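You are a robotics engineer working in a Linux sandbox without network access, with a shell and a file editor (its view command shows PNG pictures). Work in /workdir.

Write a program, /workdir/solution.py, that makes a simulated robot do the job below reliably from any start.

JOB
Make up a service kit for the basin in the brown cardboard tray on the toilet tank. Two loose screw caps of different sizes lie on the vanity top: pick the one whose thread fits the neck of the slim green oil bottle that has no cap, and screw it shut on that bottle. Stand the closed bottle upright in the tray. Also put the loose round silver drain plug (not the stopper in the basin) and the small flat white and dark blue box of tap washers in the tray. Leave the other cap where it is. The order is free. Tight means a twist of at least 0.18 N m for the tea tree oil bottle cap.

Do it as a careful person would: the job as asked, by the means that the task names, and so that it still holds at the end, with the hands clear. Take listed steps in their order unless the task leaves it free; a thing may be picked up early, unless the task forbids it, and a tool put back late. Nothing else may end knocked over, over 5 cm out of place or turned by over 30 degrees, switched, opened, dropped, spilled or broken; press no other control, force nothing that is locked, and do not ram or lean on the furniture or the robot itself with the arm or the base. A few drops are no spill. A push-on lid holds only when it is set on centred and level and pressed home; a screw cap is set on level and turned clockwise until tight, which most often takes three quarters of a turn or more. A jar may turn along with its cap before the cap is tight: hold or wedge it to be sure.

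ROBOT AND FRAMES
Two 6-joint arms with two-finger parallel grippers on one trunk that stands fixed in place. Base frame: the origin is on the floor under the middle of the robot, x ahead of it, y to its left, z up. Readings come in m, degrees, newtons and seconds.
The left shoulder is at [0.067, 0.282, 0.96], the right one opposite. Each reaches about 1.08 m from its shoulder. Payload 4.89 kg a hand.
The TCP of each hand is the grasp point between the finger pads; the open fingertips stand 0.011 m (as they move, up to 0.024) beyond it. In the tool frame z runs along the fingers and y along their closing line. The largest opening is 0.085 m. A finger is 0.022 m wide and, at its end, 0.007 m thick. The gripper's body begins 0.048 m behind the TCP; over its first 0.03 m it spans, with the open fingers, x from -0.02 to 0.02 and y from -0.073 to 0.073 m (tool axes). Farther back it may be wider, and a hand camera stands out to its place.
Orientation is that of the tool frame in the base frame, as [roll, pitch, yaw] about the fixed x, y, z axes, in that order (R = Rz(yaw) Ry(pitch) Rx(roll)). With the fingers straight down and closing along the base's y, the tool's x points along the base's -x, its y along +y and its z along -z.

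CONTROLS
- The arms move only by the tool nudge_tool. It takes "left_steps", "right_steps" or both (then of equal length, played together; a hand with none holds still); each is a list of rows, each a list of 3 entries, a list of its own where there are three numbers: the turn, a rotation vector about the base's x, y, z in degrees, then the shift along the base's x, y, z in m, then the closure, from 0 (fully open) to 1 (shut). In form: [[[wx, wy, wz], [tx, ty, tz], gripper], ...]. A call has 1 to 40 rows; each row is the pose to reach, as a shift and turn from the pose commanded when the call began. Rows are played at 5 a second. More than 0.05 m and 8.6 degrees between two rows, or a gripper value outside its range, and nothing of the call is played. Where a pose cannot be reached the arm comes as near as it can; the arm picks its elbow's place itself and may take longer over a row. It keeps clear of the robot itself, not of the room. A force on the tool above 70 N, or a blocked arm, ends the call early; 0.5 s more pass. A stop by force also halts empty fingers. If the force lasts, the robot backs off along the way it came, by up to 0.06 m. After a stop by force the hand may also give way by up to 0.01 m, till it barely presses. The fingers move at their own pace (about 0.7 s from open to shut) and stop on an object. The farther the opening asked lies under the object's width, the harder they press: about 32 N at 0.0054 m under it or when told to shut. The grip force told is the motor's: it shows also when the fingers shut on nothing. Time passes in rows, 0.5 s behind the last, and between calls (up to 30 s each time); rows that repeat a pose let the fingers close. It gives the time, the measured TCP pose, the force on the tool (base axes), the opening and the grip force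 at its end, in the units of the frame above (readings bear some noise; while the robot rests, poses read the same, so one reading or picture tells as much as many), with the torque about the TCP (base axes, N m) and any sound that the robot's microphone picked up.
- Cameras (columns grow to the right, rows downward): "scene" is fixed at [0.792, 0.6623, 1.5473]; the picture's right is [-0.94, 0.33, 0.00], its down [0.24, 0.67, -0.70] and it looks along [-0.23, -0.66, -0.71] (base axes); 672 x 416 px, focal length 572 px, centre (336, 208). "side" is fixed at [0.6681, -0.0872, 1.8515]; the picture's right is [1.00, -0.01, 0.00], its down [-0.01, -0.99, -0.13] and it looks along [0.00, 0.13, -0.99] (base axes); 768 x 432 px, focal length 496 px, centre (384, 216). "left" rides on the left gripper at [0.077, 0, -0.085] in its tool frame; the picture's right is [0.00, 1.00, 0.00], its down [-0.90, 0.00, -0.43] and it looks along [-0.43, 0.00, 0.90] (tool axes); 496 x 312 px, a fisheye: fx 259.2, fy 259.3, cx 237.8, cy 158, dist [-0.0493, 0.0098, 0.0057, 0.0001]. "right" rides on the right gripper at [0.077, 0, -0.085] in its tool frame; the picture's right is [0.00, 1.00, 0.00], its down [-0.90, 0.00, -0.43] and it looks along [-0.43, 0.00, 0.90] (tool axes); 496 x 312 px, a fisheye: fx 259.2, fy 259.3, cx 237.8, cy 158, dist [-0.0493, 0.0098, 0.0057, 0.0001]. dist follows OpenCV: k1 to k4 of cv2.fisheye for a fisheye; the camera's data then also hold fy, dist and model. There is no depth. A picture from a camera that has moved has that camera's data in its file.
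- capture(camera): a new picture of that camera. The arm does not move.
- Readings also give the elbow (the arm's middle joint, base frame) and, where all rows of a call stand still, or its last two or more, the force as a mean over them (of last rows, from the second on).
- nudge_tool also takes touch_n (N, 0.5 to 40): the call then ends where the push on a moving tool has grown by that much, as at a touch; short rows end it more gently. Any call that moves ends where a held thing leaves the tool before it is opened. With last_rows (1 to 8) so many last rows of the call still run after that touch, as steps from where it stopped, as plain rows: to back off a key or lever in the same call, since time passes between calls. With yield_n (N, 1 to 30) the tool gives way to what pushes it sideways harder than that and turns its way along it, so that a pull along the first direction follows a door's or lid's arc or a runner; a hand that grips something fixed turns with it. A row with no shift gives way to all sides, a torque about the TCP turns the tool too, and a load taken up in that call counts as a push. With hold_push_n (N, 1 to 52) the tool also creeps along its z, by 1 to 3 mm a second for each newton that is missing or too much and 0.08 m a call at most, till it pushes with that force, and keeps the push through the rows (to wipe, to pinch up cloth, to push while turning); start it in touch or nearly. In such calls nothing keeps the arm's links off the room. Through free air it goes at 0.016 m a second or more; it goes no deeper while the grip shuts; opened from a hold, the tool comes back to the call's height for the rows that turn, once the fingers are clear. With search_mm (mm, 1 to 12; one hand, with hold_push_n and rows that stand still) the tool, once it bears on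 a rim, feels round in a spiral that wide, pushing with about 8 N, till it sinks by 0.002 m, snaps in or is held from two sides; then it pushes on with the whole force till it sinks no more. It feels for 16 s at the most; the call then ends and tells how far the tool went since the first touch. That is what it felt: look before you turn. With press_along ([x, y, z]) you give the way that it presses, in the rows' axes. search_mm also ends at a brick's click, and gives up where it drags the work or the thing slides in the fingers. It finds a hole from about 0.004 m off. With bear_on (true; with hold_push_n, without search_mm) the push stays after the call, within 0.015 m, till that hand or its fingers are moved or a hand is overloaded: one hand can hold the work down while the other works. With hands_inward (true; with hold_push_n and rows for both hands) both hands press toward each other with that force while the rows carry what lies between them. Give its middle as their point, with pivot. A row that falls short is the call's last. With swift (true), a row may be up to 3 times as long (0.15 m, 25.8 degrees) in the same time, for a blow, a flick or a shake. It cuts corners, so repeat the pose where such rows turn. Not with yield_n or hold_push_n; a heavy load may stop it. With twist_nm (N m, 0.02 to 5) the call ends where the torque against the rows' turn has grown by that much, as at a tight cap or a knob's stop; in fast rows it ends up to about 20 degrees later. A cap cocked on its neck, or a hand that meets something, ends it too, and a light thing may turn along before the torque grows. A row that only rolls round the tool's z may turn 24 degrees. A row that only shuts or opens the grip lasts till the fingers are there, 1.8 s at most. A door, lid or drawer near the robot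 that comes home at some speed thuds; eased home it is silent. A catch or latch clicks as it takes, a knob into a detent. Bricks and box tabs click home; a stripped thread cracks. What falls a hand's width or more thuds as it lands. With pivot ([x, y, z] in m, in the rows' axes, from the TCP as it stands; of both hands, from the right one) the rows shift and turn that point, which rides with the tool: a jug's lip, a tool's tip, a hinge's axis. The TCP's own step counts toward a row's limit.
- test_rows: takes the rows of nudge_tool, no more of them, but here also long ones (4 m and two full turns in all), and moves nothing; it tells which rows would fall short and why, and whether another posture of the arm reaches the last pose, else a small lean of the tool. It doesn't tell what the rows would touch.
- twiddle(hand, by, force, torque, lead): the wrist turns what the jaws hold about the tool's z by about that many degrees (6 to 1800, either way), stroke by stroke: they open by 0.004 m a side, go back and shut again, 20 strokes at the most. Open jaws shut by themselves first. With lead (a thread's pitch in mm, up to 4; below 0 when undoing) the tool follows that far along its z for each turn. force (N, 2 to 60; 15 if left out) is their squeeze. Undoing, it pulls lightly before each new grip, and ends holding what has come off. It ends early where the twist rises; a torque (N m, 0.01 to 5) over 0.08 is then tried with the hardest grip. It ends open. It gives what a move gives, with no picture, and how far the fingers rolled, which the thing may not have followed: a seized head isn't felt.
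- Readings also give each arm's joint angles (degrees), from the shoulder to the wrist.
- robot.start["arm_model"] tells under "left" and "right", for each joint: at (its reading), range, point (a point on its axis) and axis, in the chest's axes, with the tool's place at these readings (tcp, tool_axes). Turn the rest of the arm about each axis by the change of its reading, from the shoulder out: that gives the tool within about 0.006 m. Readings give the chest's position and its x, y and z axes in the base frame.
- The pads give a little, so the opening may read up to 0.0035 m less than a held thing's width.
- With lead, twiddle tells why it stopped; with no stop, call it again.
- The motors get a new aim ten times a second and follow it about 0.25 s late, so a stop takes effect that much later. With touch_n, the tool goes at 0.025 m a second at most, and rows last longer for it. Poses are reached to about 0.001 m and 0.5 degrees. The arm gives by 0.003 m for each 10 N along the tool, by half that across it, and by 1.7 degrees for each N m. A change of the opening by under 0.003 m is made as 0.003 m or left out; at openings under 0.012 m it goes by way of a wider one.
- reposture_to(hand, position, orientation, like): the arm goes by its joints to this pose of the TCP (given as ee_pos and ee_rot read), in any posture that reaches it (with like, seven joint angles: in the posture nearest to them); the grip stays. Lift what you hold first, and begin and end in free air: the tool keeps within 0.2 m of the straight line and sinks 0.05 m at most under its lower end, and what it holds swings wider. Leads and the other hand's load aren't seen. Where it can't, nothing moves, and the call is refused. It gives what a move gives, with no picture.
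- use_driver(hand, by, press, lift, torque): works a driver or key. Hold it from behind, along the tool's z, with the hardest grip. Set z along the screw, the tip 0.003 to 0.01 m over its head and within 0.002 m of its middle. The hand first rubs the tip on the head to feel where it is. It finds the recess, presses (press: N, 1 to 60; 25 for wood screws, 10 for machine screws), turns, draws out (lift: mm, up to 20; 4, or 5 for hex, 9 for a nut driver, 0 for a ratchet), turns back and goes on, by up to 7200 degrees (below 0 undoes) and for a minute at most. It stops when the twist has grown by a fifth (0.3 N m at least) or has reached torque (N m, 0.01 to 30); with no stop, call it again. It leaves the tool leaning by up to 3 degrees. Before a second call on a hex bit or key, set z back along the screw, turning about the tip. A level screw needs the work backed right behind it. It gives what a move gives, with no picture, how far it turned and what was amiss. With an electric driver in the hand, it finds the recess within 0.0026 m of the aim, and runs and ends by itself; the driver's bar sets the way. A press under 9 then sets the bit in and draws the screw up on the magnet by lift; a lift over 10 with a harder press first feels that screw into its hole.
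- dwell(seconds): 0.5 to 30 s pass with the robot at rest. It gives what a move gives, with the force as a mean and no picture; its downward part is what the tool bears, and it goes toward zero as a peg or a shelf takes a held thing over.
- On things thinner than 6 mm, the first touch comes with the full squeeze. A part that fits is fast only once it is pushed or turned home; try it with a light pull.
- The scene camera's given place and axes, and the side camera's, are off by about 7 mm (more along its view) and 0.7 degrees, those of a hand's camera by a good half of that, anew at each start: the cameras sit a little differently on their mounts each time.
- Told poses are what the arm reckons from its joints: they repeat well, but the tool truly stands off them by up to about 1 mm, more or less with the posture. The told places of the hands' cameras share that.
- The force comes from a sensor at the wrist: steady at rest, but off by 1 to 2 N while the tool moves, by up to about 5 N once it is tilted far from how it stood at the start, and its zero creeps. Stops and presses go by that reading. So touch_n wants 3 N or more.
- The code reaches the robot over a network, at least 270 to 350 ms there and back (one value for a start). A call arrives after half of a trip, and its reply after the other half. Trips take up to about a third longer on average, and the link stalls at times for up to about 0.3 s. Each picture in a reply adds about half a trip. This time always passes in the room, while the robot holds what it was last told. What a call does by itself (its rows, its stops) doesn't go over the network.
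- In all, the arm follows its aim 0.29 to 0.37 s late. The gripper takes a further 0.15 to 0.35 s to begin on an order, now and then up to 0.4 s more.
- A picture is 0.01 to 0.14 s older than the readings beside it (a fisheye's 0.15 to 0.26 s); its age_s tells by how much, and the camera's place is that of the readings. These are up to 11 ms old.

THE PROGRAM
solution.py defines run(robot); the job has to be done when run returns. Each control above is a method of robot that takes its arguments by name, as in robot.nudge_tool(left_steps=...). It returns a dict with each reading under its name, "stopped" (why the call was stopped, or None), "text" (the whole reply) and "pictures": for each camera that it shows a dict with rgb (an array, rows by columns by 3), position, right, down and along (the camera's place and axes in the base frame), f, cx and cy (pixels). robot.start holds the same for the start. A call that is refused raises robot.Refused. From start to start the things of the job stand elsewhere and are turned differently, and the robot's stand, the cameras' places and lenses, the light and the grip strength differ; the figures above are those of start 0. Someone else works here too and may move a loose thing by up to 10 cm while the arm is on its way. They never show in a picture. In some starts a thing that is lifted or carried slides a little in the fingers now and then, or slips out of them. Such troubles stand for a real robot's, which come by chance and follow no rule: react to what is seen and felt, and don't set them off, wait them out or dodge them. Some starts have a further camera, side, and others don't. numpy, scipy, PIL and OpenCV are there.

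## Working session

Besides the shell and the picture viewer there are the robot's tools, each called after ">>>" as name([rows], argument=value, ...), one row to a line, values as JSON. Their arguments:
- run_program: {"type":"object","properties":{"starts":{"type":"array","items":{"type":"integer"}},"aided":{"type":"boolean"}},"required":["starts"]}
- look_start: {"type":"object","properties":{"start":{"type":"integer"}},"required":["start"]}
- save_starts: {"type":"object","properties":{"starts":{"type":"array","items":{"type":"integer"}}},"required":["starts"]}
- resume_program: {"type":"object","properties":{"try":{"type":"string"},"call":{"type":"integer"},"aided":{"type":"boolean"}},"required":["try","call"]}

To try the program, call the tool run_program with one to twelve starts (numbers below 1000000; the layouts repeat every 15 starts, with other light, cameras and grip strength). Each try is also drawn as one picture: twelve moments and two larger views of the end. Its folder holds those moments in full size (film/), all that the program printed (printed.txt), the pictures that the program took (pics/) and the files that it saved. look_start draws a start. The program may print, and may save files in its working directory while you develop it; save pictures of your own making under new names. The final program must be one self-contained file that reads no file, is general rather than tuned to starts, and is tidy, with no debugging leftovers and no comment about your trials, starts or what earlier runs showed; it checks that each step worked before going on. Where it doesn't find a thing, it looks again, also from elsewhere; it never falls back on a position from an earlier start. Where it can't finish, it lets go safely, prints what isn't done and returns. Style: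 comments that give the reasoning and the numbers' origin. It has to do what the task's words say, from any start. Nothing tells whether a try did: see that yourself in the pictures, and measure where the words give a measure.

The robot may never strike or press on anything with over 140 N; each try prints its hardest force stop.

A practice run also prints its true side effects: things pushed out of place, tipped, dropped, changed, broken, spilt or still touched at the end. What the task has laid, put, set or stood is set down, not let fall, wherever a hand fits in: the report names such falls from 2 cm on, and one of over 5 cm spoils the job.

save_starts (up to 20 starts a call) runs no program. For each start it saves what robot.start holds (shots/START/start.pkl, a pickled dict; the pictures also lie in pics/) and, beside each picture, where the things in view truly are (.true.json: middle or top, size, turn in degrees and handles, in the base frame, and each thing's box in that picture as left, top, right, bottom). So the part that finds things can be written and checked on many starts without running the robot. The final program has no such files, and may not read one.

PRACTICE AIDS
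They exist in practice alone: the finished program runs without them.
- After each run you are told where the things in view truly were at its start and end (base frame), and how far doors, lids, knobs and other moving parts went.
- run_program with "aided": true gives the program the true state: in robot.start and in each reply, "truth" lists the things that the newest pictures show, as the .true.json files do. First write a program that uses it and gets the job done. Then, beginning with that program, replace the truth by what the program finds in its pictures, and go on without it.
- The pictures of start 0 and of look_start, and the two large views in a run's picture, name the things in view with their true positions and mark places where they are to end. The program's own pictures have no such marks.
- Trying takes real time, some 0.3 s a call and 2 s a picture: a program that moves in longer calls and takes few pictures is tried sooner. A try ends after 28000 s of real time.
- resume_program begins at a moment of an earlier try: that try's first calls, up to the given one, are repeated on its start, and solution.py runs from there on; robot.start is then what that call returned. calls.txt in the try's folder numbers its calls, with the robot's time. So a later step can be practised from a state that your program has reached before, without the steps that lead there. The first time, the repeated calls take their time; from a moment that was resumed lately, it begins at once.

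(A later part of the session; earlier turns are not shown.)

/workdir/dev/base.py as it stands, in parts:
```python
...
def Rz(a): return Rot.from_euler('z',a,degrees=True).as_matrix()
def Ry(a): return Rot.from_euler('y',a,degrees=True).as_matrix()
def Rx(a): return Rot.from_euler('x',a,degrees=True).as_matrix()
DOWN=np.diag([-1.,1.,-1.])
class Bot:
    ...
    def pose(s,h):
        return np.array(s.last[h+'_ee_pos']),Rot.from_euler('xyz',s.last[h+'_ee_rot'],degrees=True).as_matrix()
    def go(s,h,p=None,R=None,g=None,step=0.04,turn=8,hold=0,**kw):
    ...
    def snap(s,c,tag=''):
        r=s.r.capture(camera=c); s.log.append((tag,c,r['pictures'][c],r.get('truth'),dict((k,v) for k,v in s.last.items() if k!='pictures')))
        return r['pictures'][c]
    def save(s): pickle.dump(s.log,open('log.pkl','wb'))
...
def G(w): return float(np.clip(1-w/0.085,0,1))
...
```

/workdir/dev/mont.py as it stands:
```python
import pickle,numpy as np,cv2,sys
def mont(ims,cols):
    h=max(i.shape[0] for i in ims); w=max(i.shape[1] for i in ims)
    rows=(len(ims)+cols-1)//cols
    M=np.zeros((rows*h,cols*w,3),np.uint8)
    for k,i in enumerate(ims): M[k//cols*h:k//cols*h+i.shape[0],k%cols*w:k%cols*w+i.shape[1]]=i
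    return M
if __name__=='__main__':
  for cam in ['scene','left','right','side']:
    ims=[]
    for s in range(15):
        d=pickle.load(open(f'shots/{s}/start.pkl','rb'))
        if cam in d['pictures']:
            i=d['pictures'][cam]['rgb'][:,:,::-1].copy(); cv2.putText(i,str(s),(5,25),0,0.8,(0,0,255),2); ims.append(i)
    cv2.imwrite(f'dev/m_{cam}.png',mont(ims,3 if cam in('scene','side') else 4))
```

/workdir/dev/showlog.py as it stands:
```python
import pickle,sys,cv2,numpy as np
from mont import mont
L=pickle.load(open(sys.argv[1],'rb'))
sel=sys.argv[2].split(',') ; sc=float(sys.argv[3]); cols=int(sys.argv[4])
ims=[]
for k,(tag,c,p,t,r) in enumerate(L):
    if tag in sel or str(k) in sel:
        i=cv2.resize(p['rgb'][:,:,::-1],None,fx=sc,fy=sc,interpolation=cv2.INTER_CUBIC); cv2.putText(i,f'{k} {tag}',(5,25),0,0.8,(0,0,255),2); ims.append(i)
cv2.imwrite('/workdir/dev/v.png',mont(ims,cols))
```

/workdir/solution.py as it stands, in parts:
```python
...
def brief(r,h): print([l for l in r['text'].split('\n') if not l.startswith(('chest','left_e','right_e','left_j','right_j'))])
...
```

```bash
cd /workdir; cat dev/base.py > solution.py; cat >> solution.py <<'E'
NAMES={'tea tree oil bottle':'bot','tea tree oil bottle cap':'cap','plug':'plug','tap washer box':'box','bulb tray':'tray','mouthwash bottle cap':'wcap'}
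class Spy:
    def __init__(s,r): s._r=r; s.start=r.start; s.T={}; s.hist=[]; s.upd(r.start,'start')
    def upd(s,x,n):
        cur={NAMES[t['name']]:t for t in x.get('truth',[]) if t['name'] in NAMES}; s.T.update(cur)
        s.hist.append((n,cur,{k:v for k,v in x.items() if k not in('pictures','truth')}))
    def __getattr__(s,n):
        def f(**k):
            x=getattr(s._r,n)(**k); s.upd(x,n); return x
        return f
    def c(s,n): return np.array(s.T[n].get('centre',s.T[n].get('top')))
def run(robot):
    import io,contextlib
    robot=Spy(robot); b=Bot(robot); o=io.StringIO()
    try:
        with contextlib.redirect_stdout(o): body(b,robot)
    finally:
        b.save(); pickle.dump(robot.hist,open('hist.pkl','wb')); open('out.txt','w').write(o.getvalue())
def body(b,S):
    b.go('left',[0.50,0.20,1.05],DOWN); b.snap('left','survey')
    b.go('left',[0.50,0.20,0.90],DOWN,g=0); b.snap('left','cal0')
    b.go('left',g=G(0.04)); b.snap('left','cal1')
    b.go('left',[0.50,0.47,1.05],DOWN,g=0)
    b.go('right',[0.76,-0.2,0.97],DOWN); b.snap('right','tray')
    b.go('right',[0.55,0.12,1.0],Rz(20)@DOWN); b.snap('right','rsurvey')
    # plug
    for k in range(3):
        c=S.c('plug'); R=Rz(20)@DOWN
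        b.go('right',[c[0],c[1],0.88],R,g=0); b.snap('right','plug')
        c=S.c('plug'); b.go('right',[c[0],c[1],0.85],R,g=G(0.04)); b.snap('right','plug2')
        c=S.c('plug'); b.go('right',[c[0],c[1],0.84],R); b.go('right',[c[0],c[1],0.817],R,touch_n=6); b.go('right',g=1); b.snap('right','pluggrip')
        r=b.go('right',[c[0],c[1],0.86],R,step=0.02)
        if r['right_gripper_width']<0.005: continue
        t=S.c('tray')
        for p in ([0.72,0.12,0.86],[t[0]-0.02,t[1]+0.08,0.86],[t[0],t[1]-0.08,0.83]):
            r=b.go('right',p,R,step=0.03)
            if r['stopped']: break
        b.snap('right','plugover')
        if r['stopped']: b.go('right',g=0); continue
        b.go('right',[t[0],t[1]-0.08,0.775],R); b.go('right',[t[0],t[1]-0.08,0.75],R,touch_n=4); b.go('right',g=G(0.04)); b.go('right',[t[0],t[1]-0.08,0.88],R); b.snap('right','plugdone'); break
    for k in range(3):
        c=S.c('box'); y=S.T['box']['yaw']; y=(y+180)%180-180
        R=Rz(y+90)@Ry(-11)@Rx(18)@Rz(-90)@DOWN
        b.go('right',[0.70,0.0,0.93],R,g=0)
        b.go('right',c+[0,0,0.008]-0.09*R[:,2],R); b.snap('right','box')
        c=S.c('box'); b.go('right',c+[0,0,0.008]-0.05*R[:,2],R,g=G(0.078)); b.snap('right','box2')
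        c=S.c('box'); b.go('right',c+[0,0,0.008]-0.035*R[:,2],R); b.go('right',c+[-0.002,0,0.014],R,touch_n=6); b.go('right',g=G(0.06)); b.snap('right','boxgrip')
        r=b.go('right',c+[-0.035,0,0.07],R,step=0.02); b.snap('right','boxlift')
        if r['right_gripper_width']<0.062: continue
        t=S.c('tray'); R2=Rz(-90)@Rx(18)@Rz(-90)@DOWN; R2=Rx(18)@Rz(-90)@DOWN
        for p in ([0.72,0.08,0.86],[0.74,0,0.86],[t[0],t[1]+0.07,0.83]):
            r=b.go('right',p,R2,step=0.03)
            if r['stopped']: break
        b.snap('right','boxover')
        if r['stopped']: b.go('right',g=0); continue
        b.go('right',[t[0],t[1]+0.07,0.77],R2); b.go('right',[t[0],t[1]+0.07,0.735],R2,touch_n=4); b.go('right',g=G(0.075)); b.go('right',[t[0],t[1]+0.05,0.88],R2); b.snap('right','boxdone'); break
    b.go('right',[0.6,-0.1,1.0],DOWN,g=0)
    for k in range(3):
        b.go('left',[0.50,0.20,1.0],DOWN,g=0); b.snap('left','survey2')
        def bp():
            a=S.T['bot']['yaw']+90; R=Rz(a)@DOWN; c=S.c('bot')-0.004*R[:,0]; return c,R
        c,R=bp(); b.go('left',[c[0],c[1],0.87],R,g=G(0.045)); b.snap('left','bot')
        c,R=bp(); b.go('left',[c[0],c[1],0.84],R); b.snap('left','bot2')
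        c,R=bp(); b.go('left',[c[0],c[1],0.8045],R,touch_n=6); b.go('left',g=1); b.snap('left','botgrip')
        r=b.go('left',[c[0],c[1],0.885],R,step=0.02)
        if r['left_gripper_width']<0.02: continue
        RL=Rz(65)@Ry(90)@DOWN; t=S.c('tray'); W=np.array([t[0]-0.29,t[1]+0.42,0.875])
        r=b.go('left',W+[0,0,0.01],RL); r=b.go('left',W,RL); b.snap('left','erect')
        if r['left_gripper_width']<0.02: b.go('left',[0.5,0.2,1.0],DOWN); continue
        break
    for k in range(3):
        c=S.c('cap'); RR=Rz(90)@DOWN
        b.go('right',[c[0],c[1]-0.03,0.97],RR,g=0); b.snap('right','cap0')
        c=S.c('cap'); b.go('right',[c[0],c[1],0.86],RR,g=G(0.04)); b.snap('right','cap')
        c=S.c('cap'); b.go('right',[c[0],c[1],0.835],RR); b.snap('right','cap2')
        c=S.c('cap'); b.go('right',[c[0],c[1],0.808],RR,touch_n=6); b.go('right',g=1); b.snap('right','capgrip')
        r=b.go('right',[c[0],c[1],0.99],RR,step=0.025); b.snap('right','caplift')
        if r['right_gripper_width']>0.015: break
    n=S.c('bot')+[0,0,0.0725]
    for a in (65,155):
        RR=Rz(a)@DOWN
        b.go('right',n+[0,0,0.035],RR); b.snap('right','over'); b.snap('left','over')
    d=S.c('bot')-S.c('cap'); p=b.pose('right')[0]+[d[0],d[1],0]
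    b.go('right',p,RR); b.go('right',p-[0,0,0.03],RR,touch_n=4,step=0.003); b.snap('left','touch')
    r=b.last=S.nudge_tool(right_steps=[[[0,0,-12*i],[0,0,0],1] for i in range(1,20)],hold_push_n=5,twist_nm=0.15); print(r['stopped'],r['right_wrist_torque'])
    r=b.last=S.nudge_tool(right_steps=[[[0,0,-2*i],[0,0,0],1] for i in range(1,33)],hold_push_n=5,twist_nm=0.22); print(r['stopped'],r['right_wrist_torque'],r['right_ee_rot'])
    b.snap('left','tight'); b.snap('right','tight')
    b.go('left',g=G(0.07)); p,R=b.pose('left'); b.go('left',p-0.06*R[:,2],R); b.snap('left','hang')
    p,R=b.pose('right'); b.go('right',p,DOWN); b.snap('left','hang'); b.snap('right','hang')
    t=S.c('tray')
    for p in ([0.72,0.12,0.97],[t[0]-0.02,t[1]+0.08,0.96],[t[0],t[1]-0.008,0.93]): r=b.go('right',p,DOWN,step=0.03)
    b.snap('right','botover')
    b.go('right',[t[0],t[1]-0.008,0.895],DOWN); b.go('right',[t[0],t[1]-0.008,0.865],DOWN,touch_n=4); b.snap('right','botdown'); b.go('right',g=G(0.05)); b.go('right',[t[0],t[1]-0.008,0.93],DOWN); b.snap('right','botdone')
    b.go('right',[t[0]-0.1,t[1],0.97],DOWN,g=0); b.snap('right','final')
E
```

```text
(no output)
```

>>> run_program(starts=[0,2,3,10], aided=true)

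```text
start 0: the program ran to its end; ended at 161 s after 105 calls; force stops 0; side effects: none; picture: runs/006_start0/film.png
truly, at the start (base frame, m): tea tree oil bottle middle [0.508, 0.18, 0.794], turned -90.0 degrees; plug middle [0.647, 0.173, 0.793], turned 110.0 degrees; bulb tray top [0.875, -0.2, 0.723], turned -90.0 degrees; tap washer box middle [0.765, 0.18, 0.792], turned -90.0 degrees; mouthwash bottle cap middle [0.46, 0.24, 0.79], turned -90.0 degrees; tea tree oil bottle cap middle [0.48, 0.15, 0.79], turned -90.0 degrees; nail remover bottle cap middle [0.856, 0.181, 0.906], turned -90.0 degrees; serum bottle cap middle [0.887, 0.178, 0.947], turned -90.0 degrees; face wash tube middle [0.863, 0.242, 0.869], turned -98.0 degrees; body mist can cap middle [0.926, 0.255, 1.011], turned -110.0 degrees; body mist can button middle [0.926, 0.255, 1.011], slid to -0.0 (shut 0.0, open 0.003); body mist can cap middle [0.928, 0.212, 1.006], turned -110.0 degrees; body mist can button middle [0.928, 0.212, 1.009], slid to -0.0 (shut 0.0, open 0.003); nail remover bottle middle [0.856, 0.181, 0.847], turned -90.0 degrees; soap dispenser pump middle [0.919, 0.358, 0.925], slid to -0.0 (shut 0.0, open 0.014); argan oil bottle cap middle [0.866, 0.092, 0.941], turned -90.0 degrees
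truly, at the end (base frame, m): tea tree oil bottle middle [0.877, -0.208, 0.796], turned 83.0 degrees; plug middle [0.874, -0.28, 0.737], turned 105.0 degrees; bulb tray top [0.875, -0.2, 0.723], turned -90.0 degrees; tap washer box middle [0.874, -0.13, 0.736], turned -89.0 degrees; tea tree oil bottle cap middle [0.877, -0.208, 0.864], turned -180.0 degrees; mouthwash bottle cap middle [0.46, 0.24, 0.79], turned -90.0 degrees; face wash tube middle [0.863, 0.242, 0.869], turned -98.0 degrees; bulb tray middle [0.875, -0.2, 0.737], turned -90.0 degrees; nail remover bottle middle [0.856, 0.181, 0.847], turned -90.0 degrees; nail remover bottle cap middle [0.856, 0.181, 0.906], turned -90.0 degrees; serum bottle middle [0.887, 0.178, 0.87], turned -90.0 degrees; serum bottle cap middle [0.887, 0.178, 0.947], turned -90.0 degrees; toilet tank lid middle [0.876, -0.293, 0.698], turned -90.0 degrees; argan oil bottle cap middle [0.866, 0.092, 0.941], turned -90.0 degrees; aloe gel bottle cap middle [0.902, 0.081, 0.967], turned -90.0 degrees; toiletry basket middle [0.899, 0.171, 0.839], turned -88.0 degrees
truly, parts that move: body mist can button slides from 0 (shut) to 3 (open) mm: -0 at the start, -0 to -0 on the way, -0 at the end; soap dispenser pump slides from 0 (shut) to 14 (open) mm: -0 at the start, -0 to -0 on the way, -0 at the end; right tip-out tray turns from 0 (shut) to 42 (open) degrees: -0 at the start, -0 to -0 on the way, -0 at the end; basin cold tap turns from 0 (shut) to 80 (open) degrees: 0 at the start, 0 to 0 on the way, 0 at the end; basin stopper slides from 0 (shut) to 10 (open) mm: 0 at the start, 0 to 0 on the way, 0 at the end; flush lever turns from 0 (shut) to 35 (open) degrees: -0 at the start, -0 to -0 on the way, -0 at the end;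 face wash tube flip lid turns from 0 (shut) to 150 (open) degrees: -0 at the start, -0 to -0 on the way, -0 at the end

start 2: the program ran to its end; ended at 217 s after 162 calls; force stops 3, the hardest at 94 N; side effects: black basket tipped; face wash tube tipped; body mist can tipped; body mist can tipped; hair oil bottle tipped; serum bottle tipped; picture: runs/006_start2/film.png
truly, at the start (base frame, m): tea tree oil bottle middle [0.458, 0.13, 0.794], turned -90.0 degrees; plug middle [0.596, 0.092, 0.793], turned -34.0 degrees; bulb tray top [0.825, -0.25, 0.723], turned -90.0 degrees; tap washer box middle [0.715, 0.13, 0.792], turned -90.0 degrees; soap dispenser pump middle [0.869, 0.308, 0.925], slid to -0.0 (shut 0.0, open 0.014); basin cold tap middle [0.832, 0.422, 0.847], turned to 0.0 degrees (shut 0.0, open 80.0); body mist can button middle [0.876, 0.205, 1.011], slid to -0.0 (shut 0.0, open 0.003); body mist can cap middle [0.876, 0.205, 1.011], turned -110.0 degrees; pop-up drain rod middle [0.858, 0.49, 0.864], slid to -0.0 (shut 0.0, open 0.03); face wash tube middle [0.813, 0.192, 0.869], turned -98.0 degrees; soap dispenser middle [0.872, 0.298, 0.841], turned -160.0 degrees; body mist can middle [0.876, 0.205, 0.893], turned -110.0 degrees; nail remover bottle cap middle [0.806, 0.131, 0.906], turned -90.0 degrees; body mist can button middle [0.878, 0.162, 1.009], slid to -0.0 (shut 0.0, open 0.003); body mist can cap middle [0.878, 0.162, 1.006], turned -110.0 degrees; serum bottle cap middle [0.837, 0.128, 0.947], turned -90.0 degrees
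truly, at the end (base frame, m): tea tree oil bottle middle [0.494, 0.145, 0.794], turned 78.0 degrees; plug middle [0.812, -0.391, 0.737], turned -37.0 degrees; bulb tray top [0.815, -0.316, 0.723], turned -94.0 degrees; tap washer box middle [0.696, -0.01, 0.046], turned 180.0 degrees; mouthwash bottle cap middle [0.41, 0.19, 0.79], turned -90.0 degrees; tea tree oil bottle cap middle [0.43, 0.1, 0.79], turned -90.0 degrees; body mist can cap middle [0.793, -0.175, 0.811], turned -11.0 degrees; body mist can button middle [0.793, -0.176, 0.811], slid to -0.0 (shut 0.0, open 0.003); body mist can cap middle [0.857, -0.181, 0.828], turned -17.0 degrees; body mist can button middle [0.857, -0.184, 0.829], slid to -0.0 (shut 0.0, open 0.003); bulb tray middle [0.815, -0.316, 0.737], turned -94.0 degrees; hair oil bottle cap middle [0.896, -0.184, 0.811], turned -173.0 degrees; aloe gel bottle cap middle [0.865, -0.168, 0.778], turned -124.0 degrees; serum bottle cap middle [0.844, -0.138, 0.789], turned -21.0 degrees; argan oil bottle cap middle [0.836, -0.145, 0.765], turned -57.0 degrees; toilet tank lid middle [0.826, -0.344, 0.698], turned -90.0 degrees
truly, parts that move: soap dispenser pump slides from 0 (shut) to 14 (open) mm: -0 at the start, -0 to -0 on the way, -0 at the end; basin cold tap turns from 0 (shut) to 80 (open) degrees: 0 at the start, 0 to 0 on the way, 0 at the end; body mist can button slides from 0 (shut) to 3 (open) mm: -0 at the start, -0 to -0 on the way, -0 at the end; pop-up drain rod slides from 0 (shut) to 30 (open) mm: -0 at the start, -0 to -0 on the way, -0 at the end; right tip-out tray turns from 0 (shut) to 42 (open) degrees: -0 at the start, -0 to -0 on the way, -0 at the end; basin hot tap turns from 0 (shut) to 80 (open) degrees: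 0 at the start, 0 to 0 on the way, 0 at the end; basin stopper slides from 0 (shut) to 10 (open) mm: 0 at the start, 0 to 0 on the way, 0 at the end; flush lever turns from 0 (shut) to 35 (open) degrees: -0 at the start, -0 to -0 on the way, -0 at the end

start 3: the program ran to its end; ended at 163 s after 105 calls; force stops 0; side effects: none; picture: runs/006_start3/film.png
truly, at the start (base frame, m): tea tree oil bottle middle [0.508, 0.18, 0.794], turned -90.0 degrees; plug middle [0.652, 0.206, 0.793], turned -93.0 degrees; bulb tray top [0.875, -0.2, 0.723], turned -90.0 degrees; tap washer box middle [0.758, 0.139, 0.792], turned -120.0 degrees; soap dispenser pump middle [0.919, 0.358, 0.925], slid to -0.0 (shut 0.0, open 0.014); nail remover bottle cap middle [0.856, 0.181, 0.906], turned -90.0 degrees; body mist can cap middle [0.926, 0.255, 1.011], turned -110.0 degrees; body mist can button middle [0.926, 0.255, 1.011], slid to -0.0 (shut 0.0, open 0.003); face wash tube middle [0.863, 0.242, 0.869], turned -98.0 degrees; serum bottle cap middle [0.887, 0.178, 0.947], turned -90.0 degrees; mouthwash bottle cap middle [0.46, 0.24, 0.79], turned -90.0 degrees; body mist can cap middle [0.928, 0.212, 1.006], turned -110.0 degrees; body mist can button middle [0.928, 0.212, 1.009], slid to -0.0 (shut 0.0, open 0.003); basin cold tap middle [0.882, 0.472, 0.847], turned to 0.0 degrees (shut 0.0, open 80.0); argan oil bottle cap middle [0.866, 0.092, 0.941], turned -90.0 degrees; nail remover bottle middle [0.856, 0.181, 0.847], turned -90.0 degrees
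truly, at the end (base frame, m): tea tree oil bottle middle [0.875, -0.208, 0.796], turned 80.0 degrees; plug middle [0.874, -0.279, 0.737], turned -94.0 degrees; bulb tray top [0.875, -0.2, 0.723], turned -90.0 degrees; tap washer box middle [0.875, -0.128, 0.736], turned -89.0 degrees; tea tree oil bottle cap middle [0.875, -0.208, 0.864], turned -179.0 degrees; mouthwash bottle cap middle [0.46, 0.24, 0.79], turned -90.0 degrees; face wash tube middle [0.863, 0.242, 0.869], turned -98.0 degrees; bulb tray middle [0.875, -0.2, 0.737], turned -90.0 degrees; nail remover bottle middle [0.856, 0.181, 0.847], turned -90.0 degrees; nail remover bottle cap middle [0.856, 0.181, 0.906], turned -90.0 degrees; serum bottle middle [0.887, 0.178, 0.87], turned -90.0 degrees; serum bottle cap middle [0.887, 0.178, 0.947], turned -90.0 degrees; toilet tank lid middle [0.876, -0.293, 0.698], turned -90.0 degrees; argan oil bottle cap middle [0.866, 0.092, 0.941], turned -90.0 degrees; aloe gel bottle cap middle [0.902, 0.081, 0.967], turned -90.0 degrees; toiletry basket middle [0.899, 0.171, 0.839], turned -88.0 degrees
truly, parts that move: soap dispenser pump slides from 0 (shut) to 14 (open) mm: -0 at the start, -0 to -0 on the way, -0 at the end; body mist can button slides from 0 (shut) to 3 (open) mm: -0 at the start, -0 to -0 on the way, -0 at the end; basin cold tap turns from 0 (shut) to 80 (open) degrees: 0 at the start, 0 to 0 on the way, 0 at the end; flush lever turns from 0 (shut) to 35 (open) degrees: -0 at the start, -0 to -0 on the way, -0 at the end; face wash tube flip lid turns from 0 (shut) to 150 (open) degrees: -0 at the start, -0 to -0 on the way, -0 at the end

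start 10: the program ran to its end; ended at 181 s after 124 calls; force stops 0; side effects: none; picture: runs/006_start10/film.png
truly, at the start (base frame, m): tea tree oil bottle middle [0.508, 0.23, 0.794], turned -90.0 degrees; plug middle [0.661, 0.257, 0.793], turned -156.0 degrees; bulb tray top [0.875, -0.15, 0.723], turned -90.0 degrees; tap washer box middle [0.765, 0.23, 0.792], turned -90.0 degrees; mouthwash bottle cap middle [0.46, 0.29, 0.79], turned -90.0 degrees; soap dispenser pump middle [0.919, 0.408, 0.925], slid to -0.0 (shut 0.0, open 0.014); basin cold tap middle [0.882, 0.522, 0.847], turned to 0.0 degrees (shut 0.0, open 80.0); body mist can cap middle [0.926, 0.305, 1.011], turned -110.0 degrees; body mist can button middle [0.926, 0.305, 1.011], slid to -0.0 (shut 0.0, open 0.003); tea tree oil bottle cap middle [0.48, 0.2, 0.79], turned -90.0 degrees; face wash tube middle [0.863, 0.292, 0.869], turned -98.0 degrees; nail remover bottle cap middle [0.856, 0.231, 0.906], turned -90.0 degrees; serum bottle cap middle [0.887, 0.228, 0.947], turned -90.0 degrees; body mist can cap middle [0.928, 0.262, 1.006], turned -110.0 degrees; body mist can button middle [0.928, 0.262, 1.009], slid to -0.0 (shut 0.0, open 0.003); pop-up drain rod middle [0.908, 0.59, 0.864], slid to -0.0 (shut 0.0, open 0.03)
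truly, at the end (base frame, m): tea tree oil bottle middle [0.876, -0.158, 0.796], turned 112.0 degrees; plug middle [0.875, -0.231, 0.737], turned -160.0 degrees; bulb tray top [0.875, -0.15, 0.723], turned -90.0 degrees; tap washer box middle [0.875, -0.081, 0.736], turned -90.0 degrees; tea tree oil bottle cap middle [0.876, -0.158, 0.864], turned -180.0 degrees; mouthwash bottle cap middle [0.46, 0.29, 0.79], turned -90.0 degrees; face wash tube middle [0.863, 0.292, 0.869], turned -98.0 degrees; bulb tray middle [0.875, -0.15, 0.737], turned -90.0 degrees; nail remover bottle middle [0.856, 0.231, 0.847], turned -90.0 degrees; nail remover bottle cap middle [0.856, 0.231, 0.906], turned -90.0 degrees; right tip-out tray middle [0.457, 0.389, 0.649], turned to -0.0 degrees (shut 0.0, open 42.0); serum bottle middle [0.887, 0.228, 0.87], turned -90.0 degrees; serum bottle cap middle [0.887, 0.228, 0.947], turned -90.0 degrees; toilet tank lid middle [0.876, -0.243, 0.698], turned -90.0 degrees; argan oil bottle cap middle [0.866, 0.142, 0.941], turned -90.0 degrees; aloe gel bottle cap middle [0.902, 0.131, 0.967], turned -90.0 degrees
truly, parts that move: soap dispenser pump slides from 0 (shut) to 14 (open) mm: -0 at the start, -0 to -0 on the way, -0 at the end; basin cold tap turns from 0 (shut) to 80 (open) degrees: 0 at the start, 0 to 0 on the way, 0 at the end; body mist can button slides from 0 (shut) to 3 (open) mm: -0 at the start, -0 to -0 on the way, -0 at the end; pop-up drain rod slides from 0 (shut) to 30 (open) mm: -0 at the start, -0 to -0 on the way, -0 at the end; right tip-out tray turns from 0 (shut) to 42 (open) degrees: -0 at the start, -0 to -0 on the way, -0 at the end; basin stopper slides from 0 (shut) to 10 (open) mm: 0 at the start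, 0 to 0 on the way, 0 at the end; flush lever turns from 0 (shut) to 35 (open) degrees: -0 at the start, -0 to -0 on the way, -0 at the end; face wash tube flip lid turns from 0 (shut) to 150 (open) degrees: -0 at the start, -0 to -0 on the way, -0 at the end
```

```bash
cd /workdir; cat > dev/hist.py <<'E'
import pickle,sys,numpy as np
from scipy.spatial.transform import Rotation as Rot
H=pickle.load(open(sys.argv[1]+'/hist.pkl','rb'))
lo,hi=(int(sys.argv[2]),int(sys.argv[3])) if len(sys.argv)>2 else (0,9999)
last={}; rd=None
for i,(n,T,r) in enumerate(H):
    if 'left_ee_pos' in r: rd=r
    out=[]
    for k,t in T.items():
        if 'centre' not in t: continue
        c=np.array(t['centre']); s=None
        for h in('left','right'):
            p=np.array(rd[h+'_ee_pos']); R=Rot.from_euler('xyz',rd[h+'_ee_rot'],degrees=True).as_matrix()
            l=R.T@(c-p)
            if abs(l[1])<0.006 and abs(l[0])<0.04 and abs(l[2])<0.12 and rd[h+'_grip_force']>5: s=(h[0],l)
        s=s or ('w',c)
        if k not in last or last[k][0]!=s[0] or np.abs(last[k][1]-s[1]).max()>0.0017:
            if k in last: out.append(f"{k}:{s[0]}{np.round(s[1]*1000).astype(int).tolist()} y{t['yaw']:.0f} t{t.get('tilt')}")
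            last[k]=s
    st=r.get('stopped')
    if st and 'as much as was asked' in st: st='touch'
    if (out or st) and lo<=i<=hi: print(i,n[:5],rd['time_s'],'R',rd['right_ee_pos'],rd['right_gripper_width'],'L',rd['left_gripper_width'],*out,(st or '')[:150])
E
python3 dev/hist.py runs/006_start2 0 24; echo; python3 dev/hist.py runs/006_start10
```

```text
18 nudge 24.5 R [0.5957, 0.0917, 0.8174] 0.0208 L 0.0848 plug:r[0, -1, 23] y-34 t0 

18 nudge 25.5 R [0.6607, 0.257, 0.8169] 0.0198 L 0.0851 plug:r[0, 0, 23] y-156 t0 
20 nudge 27.6 R [0.6608, 0.2574, 0.8598] 0.0 L 0.0851 plug:r[0, 0, 67] y-161 t0 stopped in row 3 (right hand): the held thing left the tool; the commanded pose is now the measured one
21 nudge 29.3 R [0.6609, 0.2565, 0.8801] 0.0851 L 0.0851 plug:w[661, 257, 793] y-161 t0 
27 nudge 36.6 R [0.6621, 0.2563, 0.8167] 0.0198 L 0.0851 plug:r[1, 0, 23] y-160 t0 
31 nudge 43.3 R [0.8549, -0.0699, 0.86] 0.0198 L 0.0851 plug:r[1, 0, 25] y-160 t0 
35 nudge 49.0 R [0.875, -0.2308, 0.7622] 0.0198 L 0.0851 touch
36 nudge 50.7 R [0.875, -0.2308, 0.7622] 0.0397 L 0.0851 plug:w[875, -231, 737] y-160 t0 
46 nudge 66.3 R [0.7629, 0.2302, 0.8071] 0.0669 L 0.0851 box:r[-5, -1, 13] y-90 t0 
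55 nudge 78.1 R [0.8757, -0.0802, 0.7562] 0.0666 L 0.0851 touch
56 nudge 79.7 R [0.8756, -0.0801, 0.7564] 0.0755 L 0.0851 box:w[875, -81, 736] y-90 t0 
67 nudge 96.2 R [0.6, -0.0997, 1.0003] 0.0851 L 0.0275 bot:l[4, 0, 11] y-90 t90 
69 nudge 98.3 R [0.6001, -0.0998, 1.0002] 0.0851 L 0.0 bot:l[1, -5, 80] y-90 t90 stopped in row 5 (left hand): the held thing left the tool; the commanded pose is now the measured one
70 nudge 100.1 R [0.6001, -0.0997, 1.0002] 0.0851 L 0.0851 bot:w[512, 225, 794] y-90 t90 
77 nudge 109.0 R [0.6, -0.0997, 1.0003] 0.0851 L 0.0275 bot:l[4, 0, 10] y-90 t90 
90 nudge 128.4 R [0.4804, 0.2004, 0.8079] 0.0195 L 0.0275 cap:r[0, 0, 18] y-90 t0 
94 nudge 133.6 R [0.5799, 0.2611, 0.9879] 0.0195 L 0.0275 bot:r[-1, 0, 108] y-20 t0 cap:r[0, 0, 15] y-115 t0 
101 nudge 142.1 R [0.5804, 0.2618, 0.9763] 0.0195 L 0.0275 bot:r[0, 1, 96] y-20 t0 touch
103 nudge 147.2 R [0.5804, 0.2612, 0.9624] 0.0195 L 0.0275 bot:r[0, 0, 83] y-20 t0 
118 nudge 174.1 R [0.8755, -0.1575, 0.8793] 0.0195 L 0.0707 touch
120 nudge 176.7 R [0.8754, -0.1575, 0.8794] 0.0499 L 0.0707 bot:w[876, -158, 796] y112 t0 cap:w[876, -158, 864] y-180 t0 
```

```bash
cd /workdir; python3 dev/hist.py runs/006_start2 24 75 | cut -c1-250; grep -v "^   T" runs/006_start10/out.txt | tail -22 | cut -c1-200;  python3 dev/hist.py runs/006_start0 | cut -c1-200
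```

```text
26 nudge 37.2 R [0.8252, -0.3297, 0.7611] 0.0208 L 0.0848 touch
27 nudge 38.7 R [0.8252, -0.3296, 0.7611] 0.0404 L 0.0848 plug:w[825, -330, 737] y-34 t0 
37 nudge 53.6 R [0.7135, 0.1295, 0.8075] 0.0643 L 0.0848 box:r[-4, 0, 14] y-90 t0 
43 nudge 61.2 R [0.7351, -0.0165, 0.8543] 0.0704 L 0.0848 plug:w[825, -334, 737] y-34 t0 box:w[733, 3, 687] y-88 t47 stopped in row 3 (right hand): the force on the tool passed its limit at 90 N (the readings are from after the stop); the commanded p
44 captu 61.2 R [0.7351, -0.0165, 0.8543] 0.0704 L 0.0848 plug:w[812, -390, 737] y-37 t0 box:w[698, -6, 54] y153 t89 
45 nudge 64.2 R [0.7371, -0.0224, 0.8563] 0.0836 L 0.0848 box:w[696, -10, 46] y180 t90 
60 nudge 83.0 R [0.7089, -0.0109, 0.7444] 0.0853 L 0.0848 stopped in row 2 (right hand): the force on the tool passed its limit at 91 N (the readings are from after the stop); the commanded pose is now the me
62 nudge 84.8 R [0.7106, -0.0065, 0.7359] 0.0768 L 0.0848 stopped in row 3 (right hand): the force on the tool passed its limit at 94 N (the readings are from after the stop); the commanded pose is now the me
63 nudge 85.8 R [0.7111, -0.0075, 0.736] 0.0784 L 0.0848 touch
73 nudge 101.1 R [0.6002, -0.1002, 0.9999] 0.0853 L 0.0448 bot:w[491, 151, 794] y94 t90 
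75 nudge 104.4 R [0.6003, -0.1003, 0.9999] 0.0853 L 0.0448 bot:w[497, 147, 793] y81 t90 touch
r [0.48 0.2  0.86] at [0.4799 0.2    0.8603] re 0.33 None F [0.2, 0.0, 0.3] w 0.04 0.2
r [0.48  0.2   0.835] at [0.4799 0.2    0.8354] re 0.25 None F [-0.3, 0.6, 0.0] w 0.04 0.1
r [0.48  0.2   0.808] at [0.4804 0.2004 0.8078] re 0.25 None F [0.4, 0.1, -0.1] w 0.04 0.1
r [0.4804 0.2004 0.8078] at [0.4804 0.2004 0.8079] re 0.5 None F [0.5, 0.4, 0.1] w 0.0195 26.1
r [0.48 0.2  0.99] at [0.4796 0.2001 0.9894] re 0.42 None F [0.3, 0.4, -0.7] w 0.0195 25.7
r [0.58   0.261  0.9875] at [0.5799 0.2611 0.9879] re 0.41 None F [0.0, -0.2, -0.2] w 0.0195 25.4
r [0.58   0.261  0.9875] at [0.5804 0.2606 0.9873] re 0.32 None F [0.1, 0.4, -0.1] w 0.0195 25.5
r [0.5804 0.2616 0.9873] at [0.5802 0.2618 0.9874] re 0.22 None F [-0.3, 0.3, -0.1] w 0.0195 25.0
r [0.5804 0.2616 0.9573] at [0.5804 0.2618 0.9763] re 0.28 stopped in row 7 (right hand): the force on the tool changed by as much as was asked; the commanded pose now lies on the row's line, as far a
None [-0.14, 0.06, 0.04]
None [-0.19, -0.02, 0.03] [-179.6, 0.0, 48.0]
l [0.5848 0.2707 0.8746] at [0.5844 0.2705 0.875 ] re 0.36 None F [-0.9, -1.2, -1.7] w 0.0707 0.2
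l [0.6099 0.3248 0.8755] at [0.6098 0.3248 0.8754] re 0.1 None F [-0.7, -1.1, -2.3] w 0.0707 0.1
r [0.5815 0.2609 0.9599] at [0.5805 0.2616 0.959 ] re 0.81 None F [-0.2, 0.5, -1.1] w 0.0195 25.8
r [0.72 0.12 0.97] at [0.7205 0.1194 0.9701] re 0.22 None F [-0.4, 0.7, -1.3] w 0.0195 26.0
r [ 0.855 -0.07   0.96 ] at [ 0.8542 -0.0694  0.9605] re 0.22 None F [-0.2, 0.6, -0.8] w 0.0195 25.2
r [ 0.875 -0.158  0.93 ] at [ 0.875  -0.1586  0.9296] re 0.14 None F [0.2, 0.0, -1.0] w 0.0195 26.1
r [ 0.875 -0.158  0.895] at [ 0.8753 -0.1572  0.8954] re 0.3 None F [-0.2, 0.2, -0.3] w 0.0195 25.5
r [ 0.875 -0.158  0.865] at [ 0.8755 -0.1575  0.8793] re 0.28 stopped in row 1 (right hand): the force on the tool changed by as much as was asked; the commanded pose now lies on the row's line, as fa
r [ 0.8755 -0.1575  0.8793] at [ 0.8754 -0.1575  0.8794] re 0.0 None F [-0.4, 0.4, -0.1] w 0.0499 0.1
r [ 0.875 -0.158  0.93 ] at [ 0.8744 -0.1584  0.9302] re 0.28 None F [0.1, 0.2, 0.0] w 0.0499 0.1
r [ 0.775 -0.15   0.97 ] at [ 0.7752 -0.1502  0.97  ] re 0.1 None F [0.1, 0.1, -0.2] w 0.0851 0.0
18 nudge 26.1 R [0.6472, 0.1736, 0.8165] 0.0208 L 0.0851 plug:r[0, -1, 22] y110 t0 
26 nudge 38.8 R [0.8751, -0.2802, 0.7592] 0.0208 L 0.0851 touch
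27 nudge 40.3 R [0.875, -0.2802, 0.7592] 0.04 L 0.0851 plug:w[874, -280, 737] y105 t0 
37 nudge 56.9 R [0.7629, 0.1794, 0.8073] 0.0643 L 0.0851 box:r[-4, 0, 15] y-90 t0 
46 nudge 69.3 R [0.8747, -0.13, 0.7565] 0.0643 L 0.0851 touch
47 nudge 70.8 R [0.8747, -0.1299, 0.7565] 0.0752 L 0.0851 box:w[874, -130, 736] y-89 t0 
58 nudge 88.3 R [0.5999, -0.1003, 0.9997] 0.0851 L 0.0275 bot:l[4, -1, 11] y-90 t90 
71 nudge 108.3 R [0.48, 0.1502, 0.8084] 0.0195 L 0.0275 cap:r[0, 0, 18] y-90 t0 
75 nudge 113.7 R [0.5806, 0.2096, 0.9862] 0.0195 L 0.0275 bot:r[0, 0, 107] y-21 t0 
82 nudge 123.5 R [0.5795, 0.2106, 0.965] 0.0195 L 0.0275 bot:r[1, 0, 87] y-21 t0 cap:r[1, 0, 16] y-25 t0 touch
84 nudge 128.8 R [0.58, 0.2107, 0.9622] 0.0195 L 0.0275 bot:r[0, 0, 84] y-21 t0 
85 nudge 134.6 R [0.5797, 0.2108, 0.9613] 0.0195 L 0.0275 stopped in row 17 (right hand): the torque grew by the amount asked; the commanded pose is now the measured one
99 nudge 154.9 R [0.876, -0.2077, 0.88] 0.0195 L 0.0704 touch
101 nudge 157.0 R [0.8759, -0.2076, 0.8801] 0.0499 L 0.0704 bot:w[877, -208, 796] y83 t0 cap:w[877, -208, 864] y-180 t0 
```

```bash
cd /workdir; python3 dev/showlog.py runs/006_start10/log.pkl cal0,cal1,rsurvey,plug2,pluggrip,plugover,box,boxgrip,boxover,cap2,over,hang,botover,botdone,final 1 4;  python3 - <<'E'
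import pickle
for s in (0,3,10):
  H=pickle.load(open(f'/workdir/runs/006_start{s}/hist.pkl','rb'))
  print([ (i,T['box']['tilt'],T['box']['foot_top_z'][0]) for i,(n,T,r) in enumerate(H) if 'box' in T and n=='nudge_tool' and 4<r['right_grip_force'] and r['right_gripper_width']>0.06])
E
```

```text
[(37, 0, 0.78), (39, 0, 0.834), (41, 11, 0.826), (42, 11, 0.826), (43, 11, 0.797), (45, 11, 0.737), (46, 10, 0.723)]
[(37, 0, 0.78), (39, 1, 0.833), (41, 11, 0.827), (42, 11, 0.826), (43, 10, 0.797), (45, 11, 0.737), (46, 8, 0.725)]
[(46, 0, 0.78), (48, 0, 0.834), (50, 11, 0.826), (51, 11, 0.827), (52, 11, 0.796), (54, 11, 0.737), (55, 9, 0.724)]
```

View /workdir/dev/v.png

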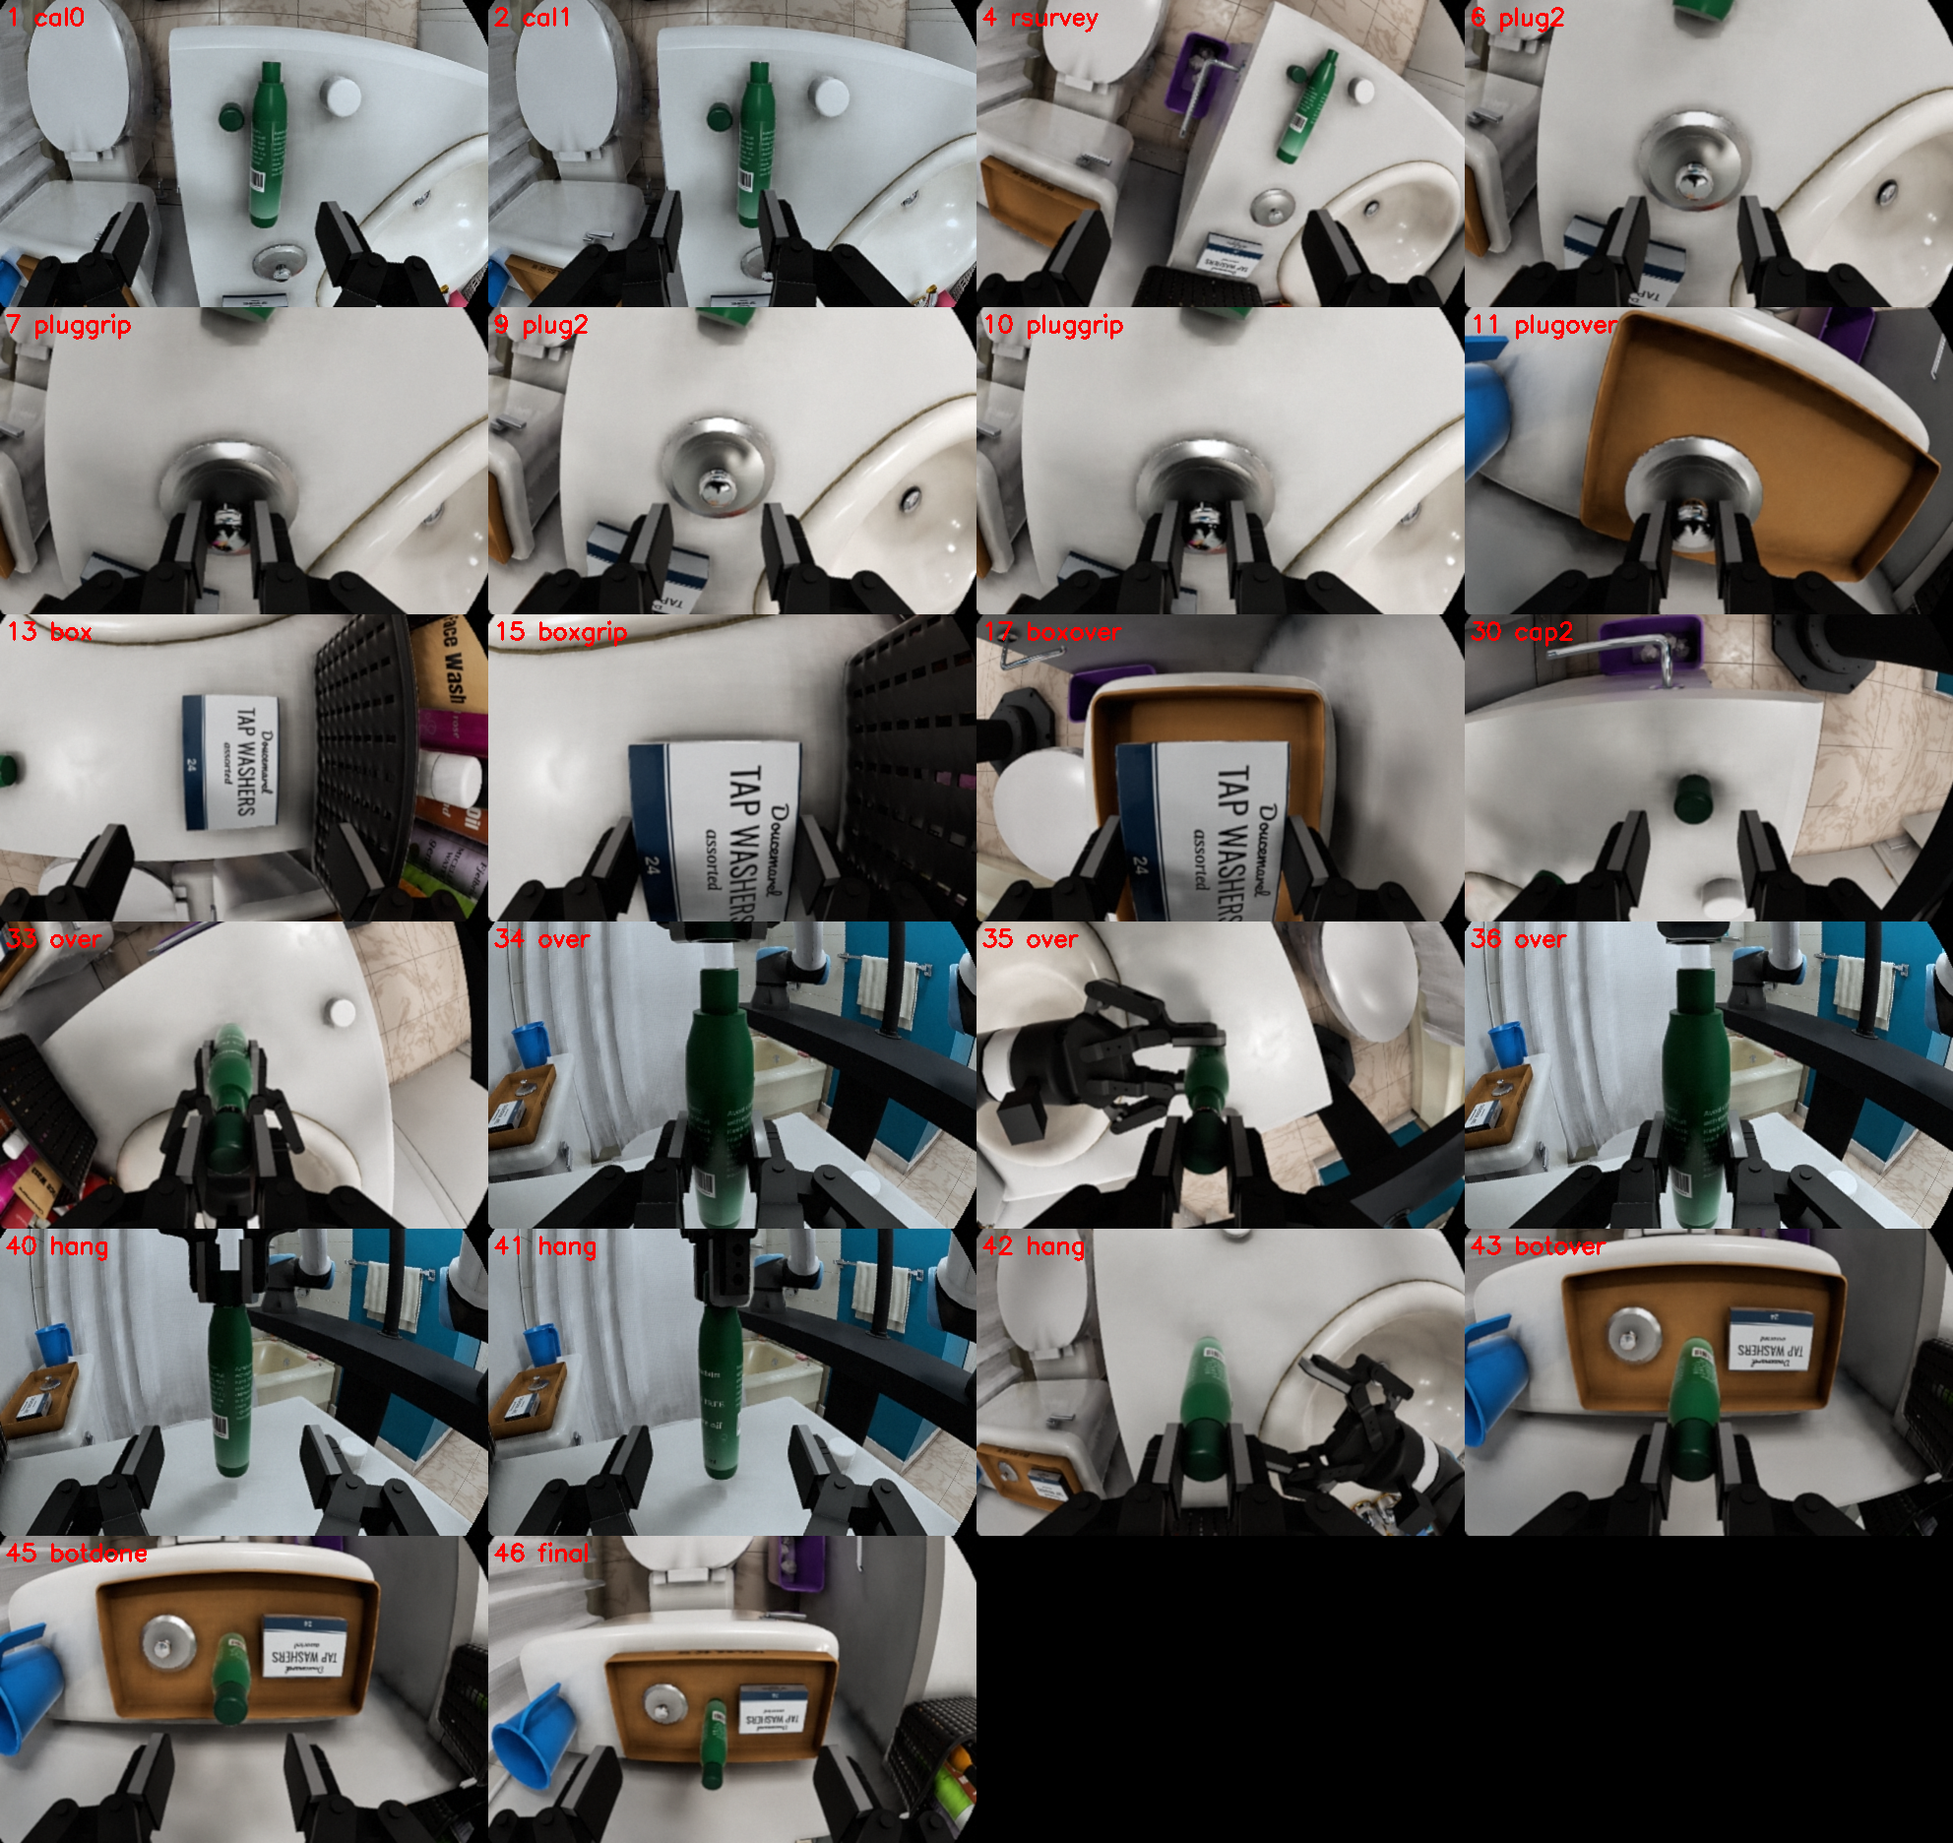

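```bash
cd /workdir; python3 - <<'E'
s=open('solution.py').read()
s=s.replace("def body(b,S):\n","def body(b,S):\n    off=S.c('tray')-[0.875,-0.2,0.723]\n")
s=s.replace("b.go('left',[0.50,0.20,0.90],DOWN,g=0); b.snap('left','cal0')\n    b.go('left',g=G(0.04)); b.snap('left','cal1')",
 "b.go('left',off+[0.44,0.20,0.88],DOWN,g=0); b.snap('left','cal0')\n    b.go('left',off+[0.52,0.24,0.87],Rz(-120)@DOWN,g=G(0.04)); b.snap('left','cal1')")
s=s.replace("[0.72,0.12,0.86]","off+[0.72,0.12,0.86]").replace("[0.70,0.0,0.93]","off+[0.70,0.0,0.93]").replace("[0.72,0.08,0.86],[0.74,0,0.86]","off+[0.72,0.08,0.86],off+[0.74,-0.02,0.86]").replace("[0.72,0.12,0.97]","off+[0.72,0.12,0.97]")
s=s.replace("R2=Rx(18)@Rz(-90)@DOWN","R2=Ry(-11)@Rx(18)@Rz(-90)@DOWN")
s=s.replace("0.8045","0.8055")
s=s.replace("b.go('right',n+[0,0,0.035],RR); b.snap","b.go('right',n+[0,0,0.04],RR); b.snap")
a=s.index("    b.go('right',p,RR); b.go('right',p-[0,0,0.03]"); e=s.index("    b.snap('left','tight')")
s=s[:a]+'''    p=p+[0.002,-0.001,-0.005]
    b.go('right',p,RR); b.go('right',p-[0,0,0.035],RR,touch_n=4,step=0.003); b.snap('left','touch')
    r=b.last=S.nudge_tool(right_steps=[[[0,0,0],[0,0,0],1]]*2,hold_push_n=8,search_mm=6); brief(r,'right'); print('SEARCH',r['right_ee_pos'],S.c('cap')-S.c('bot'),S.T['bot']['tilt'],S.T['cap']['tilt']); b.snap('left','search')
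    for k in range(3):
        r=b.last=S.nudge_tool(right_steps=[[[0,0,-7.5*i],[0,0,0],1] for i in range(1,41)],hold_push_n=5,twist_nm=0.15); print('TURN',r['stopped'],r['right_wrist_torque'],r['right_ee_rot'],S.c('cap')-S.c('bot'),S.T['bot']['yaw'],S.T['cap']['yaw'])
        if r['stopped']: break
        b.go('right',g=G(0.03)); p=b.pose('right')[0]; b.go('right',p,Rz(150)@b.pose('right')[1],turn=20); b.go('right',p,RR,turn=20); b.go('right',g=1)
'''+s[e:]
open('solution.py','w').write(s); open('dev/aided1.py','w').write(s)
E
```

```text
(no output)
```

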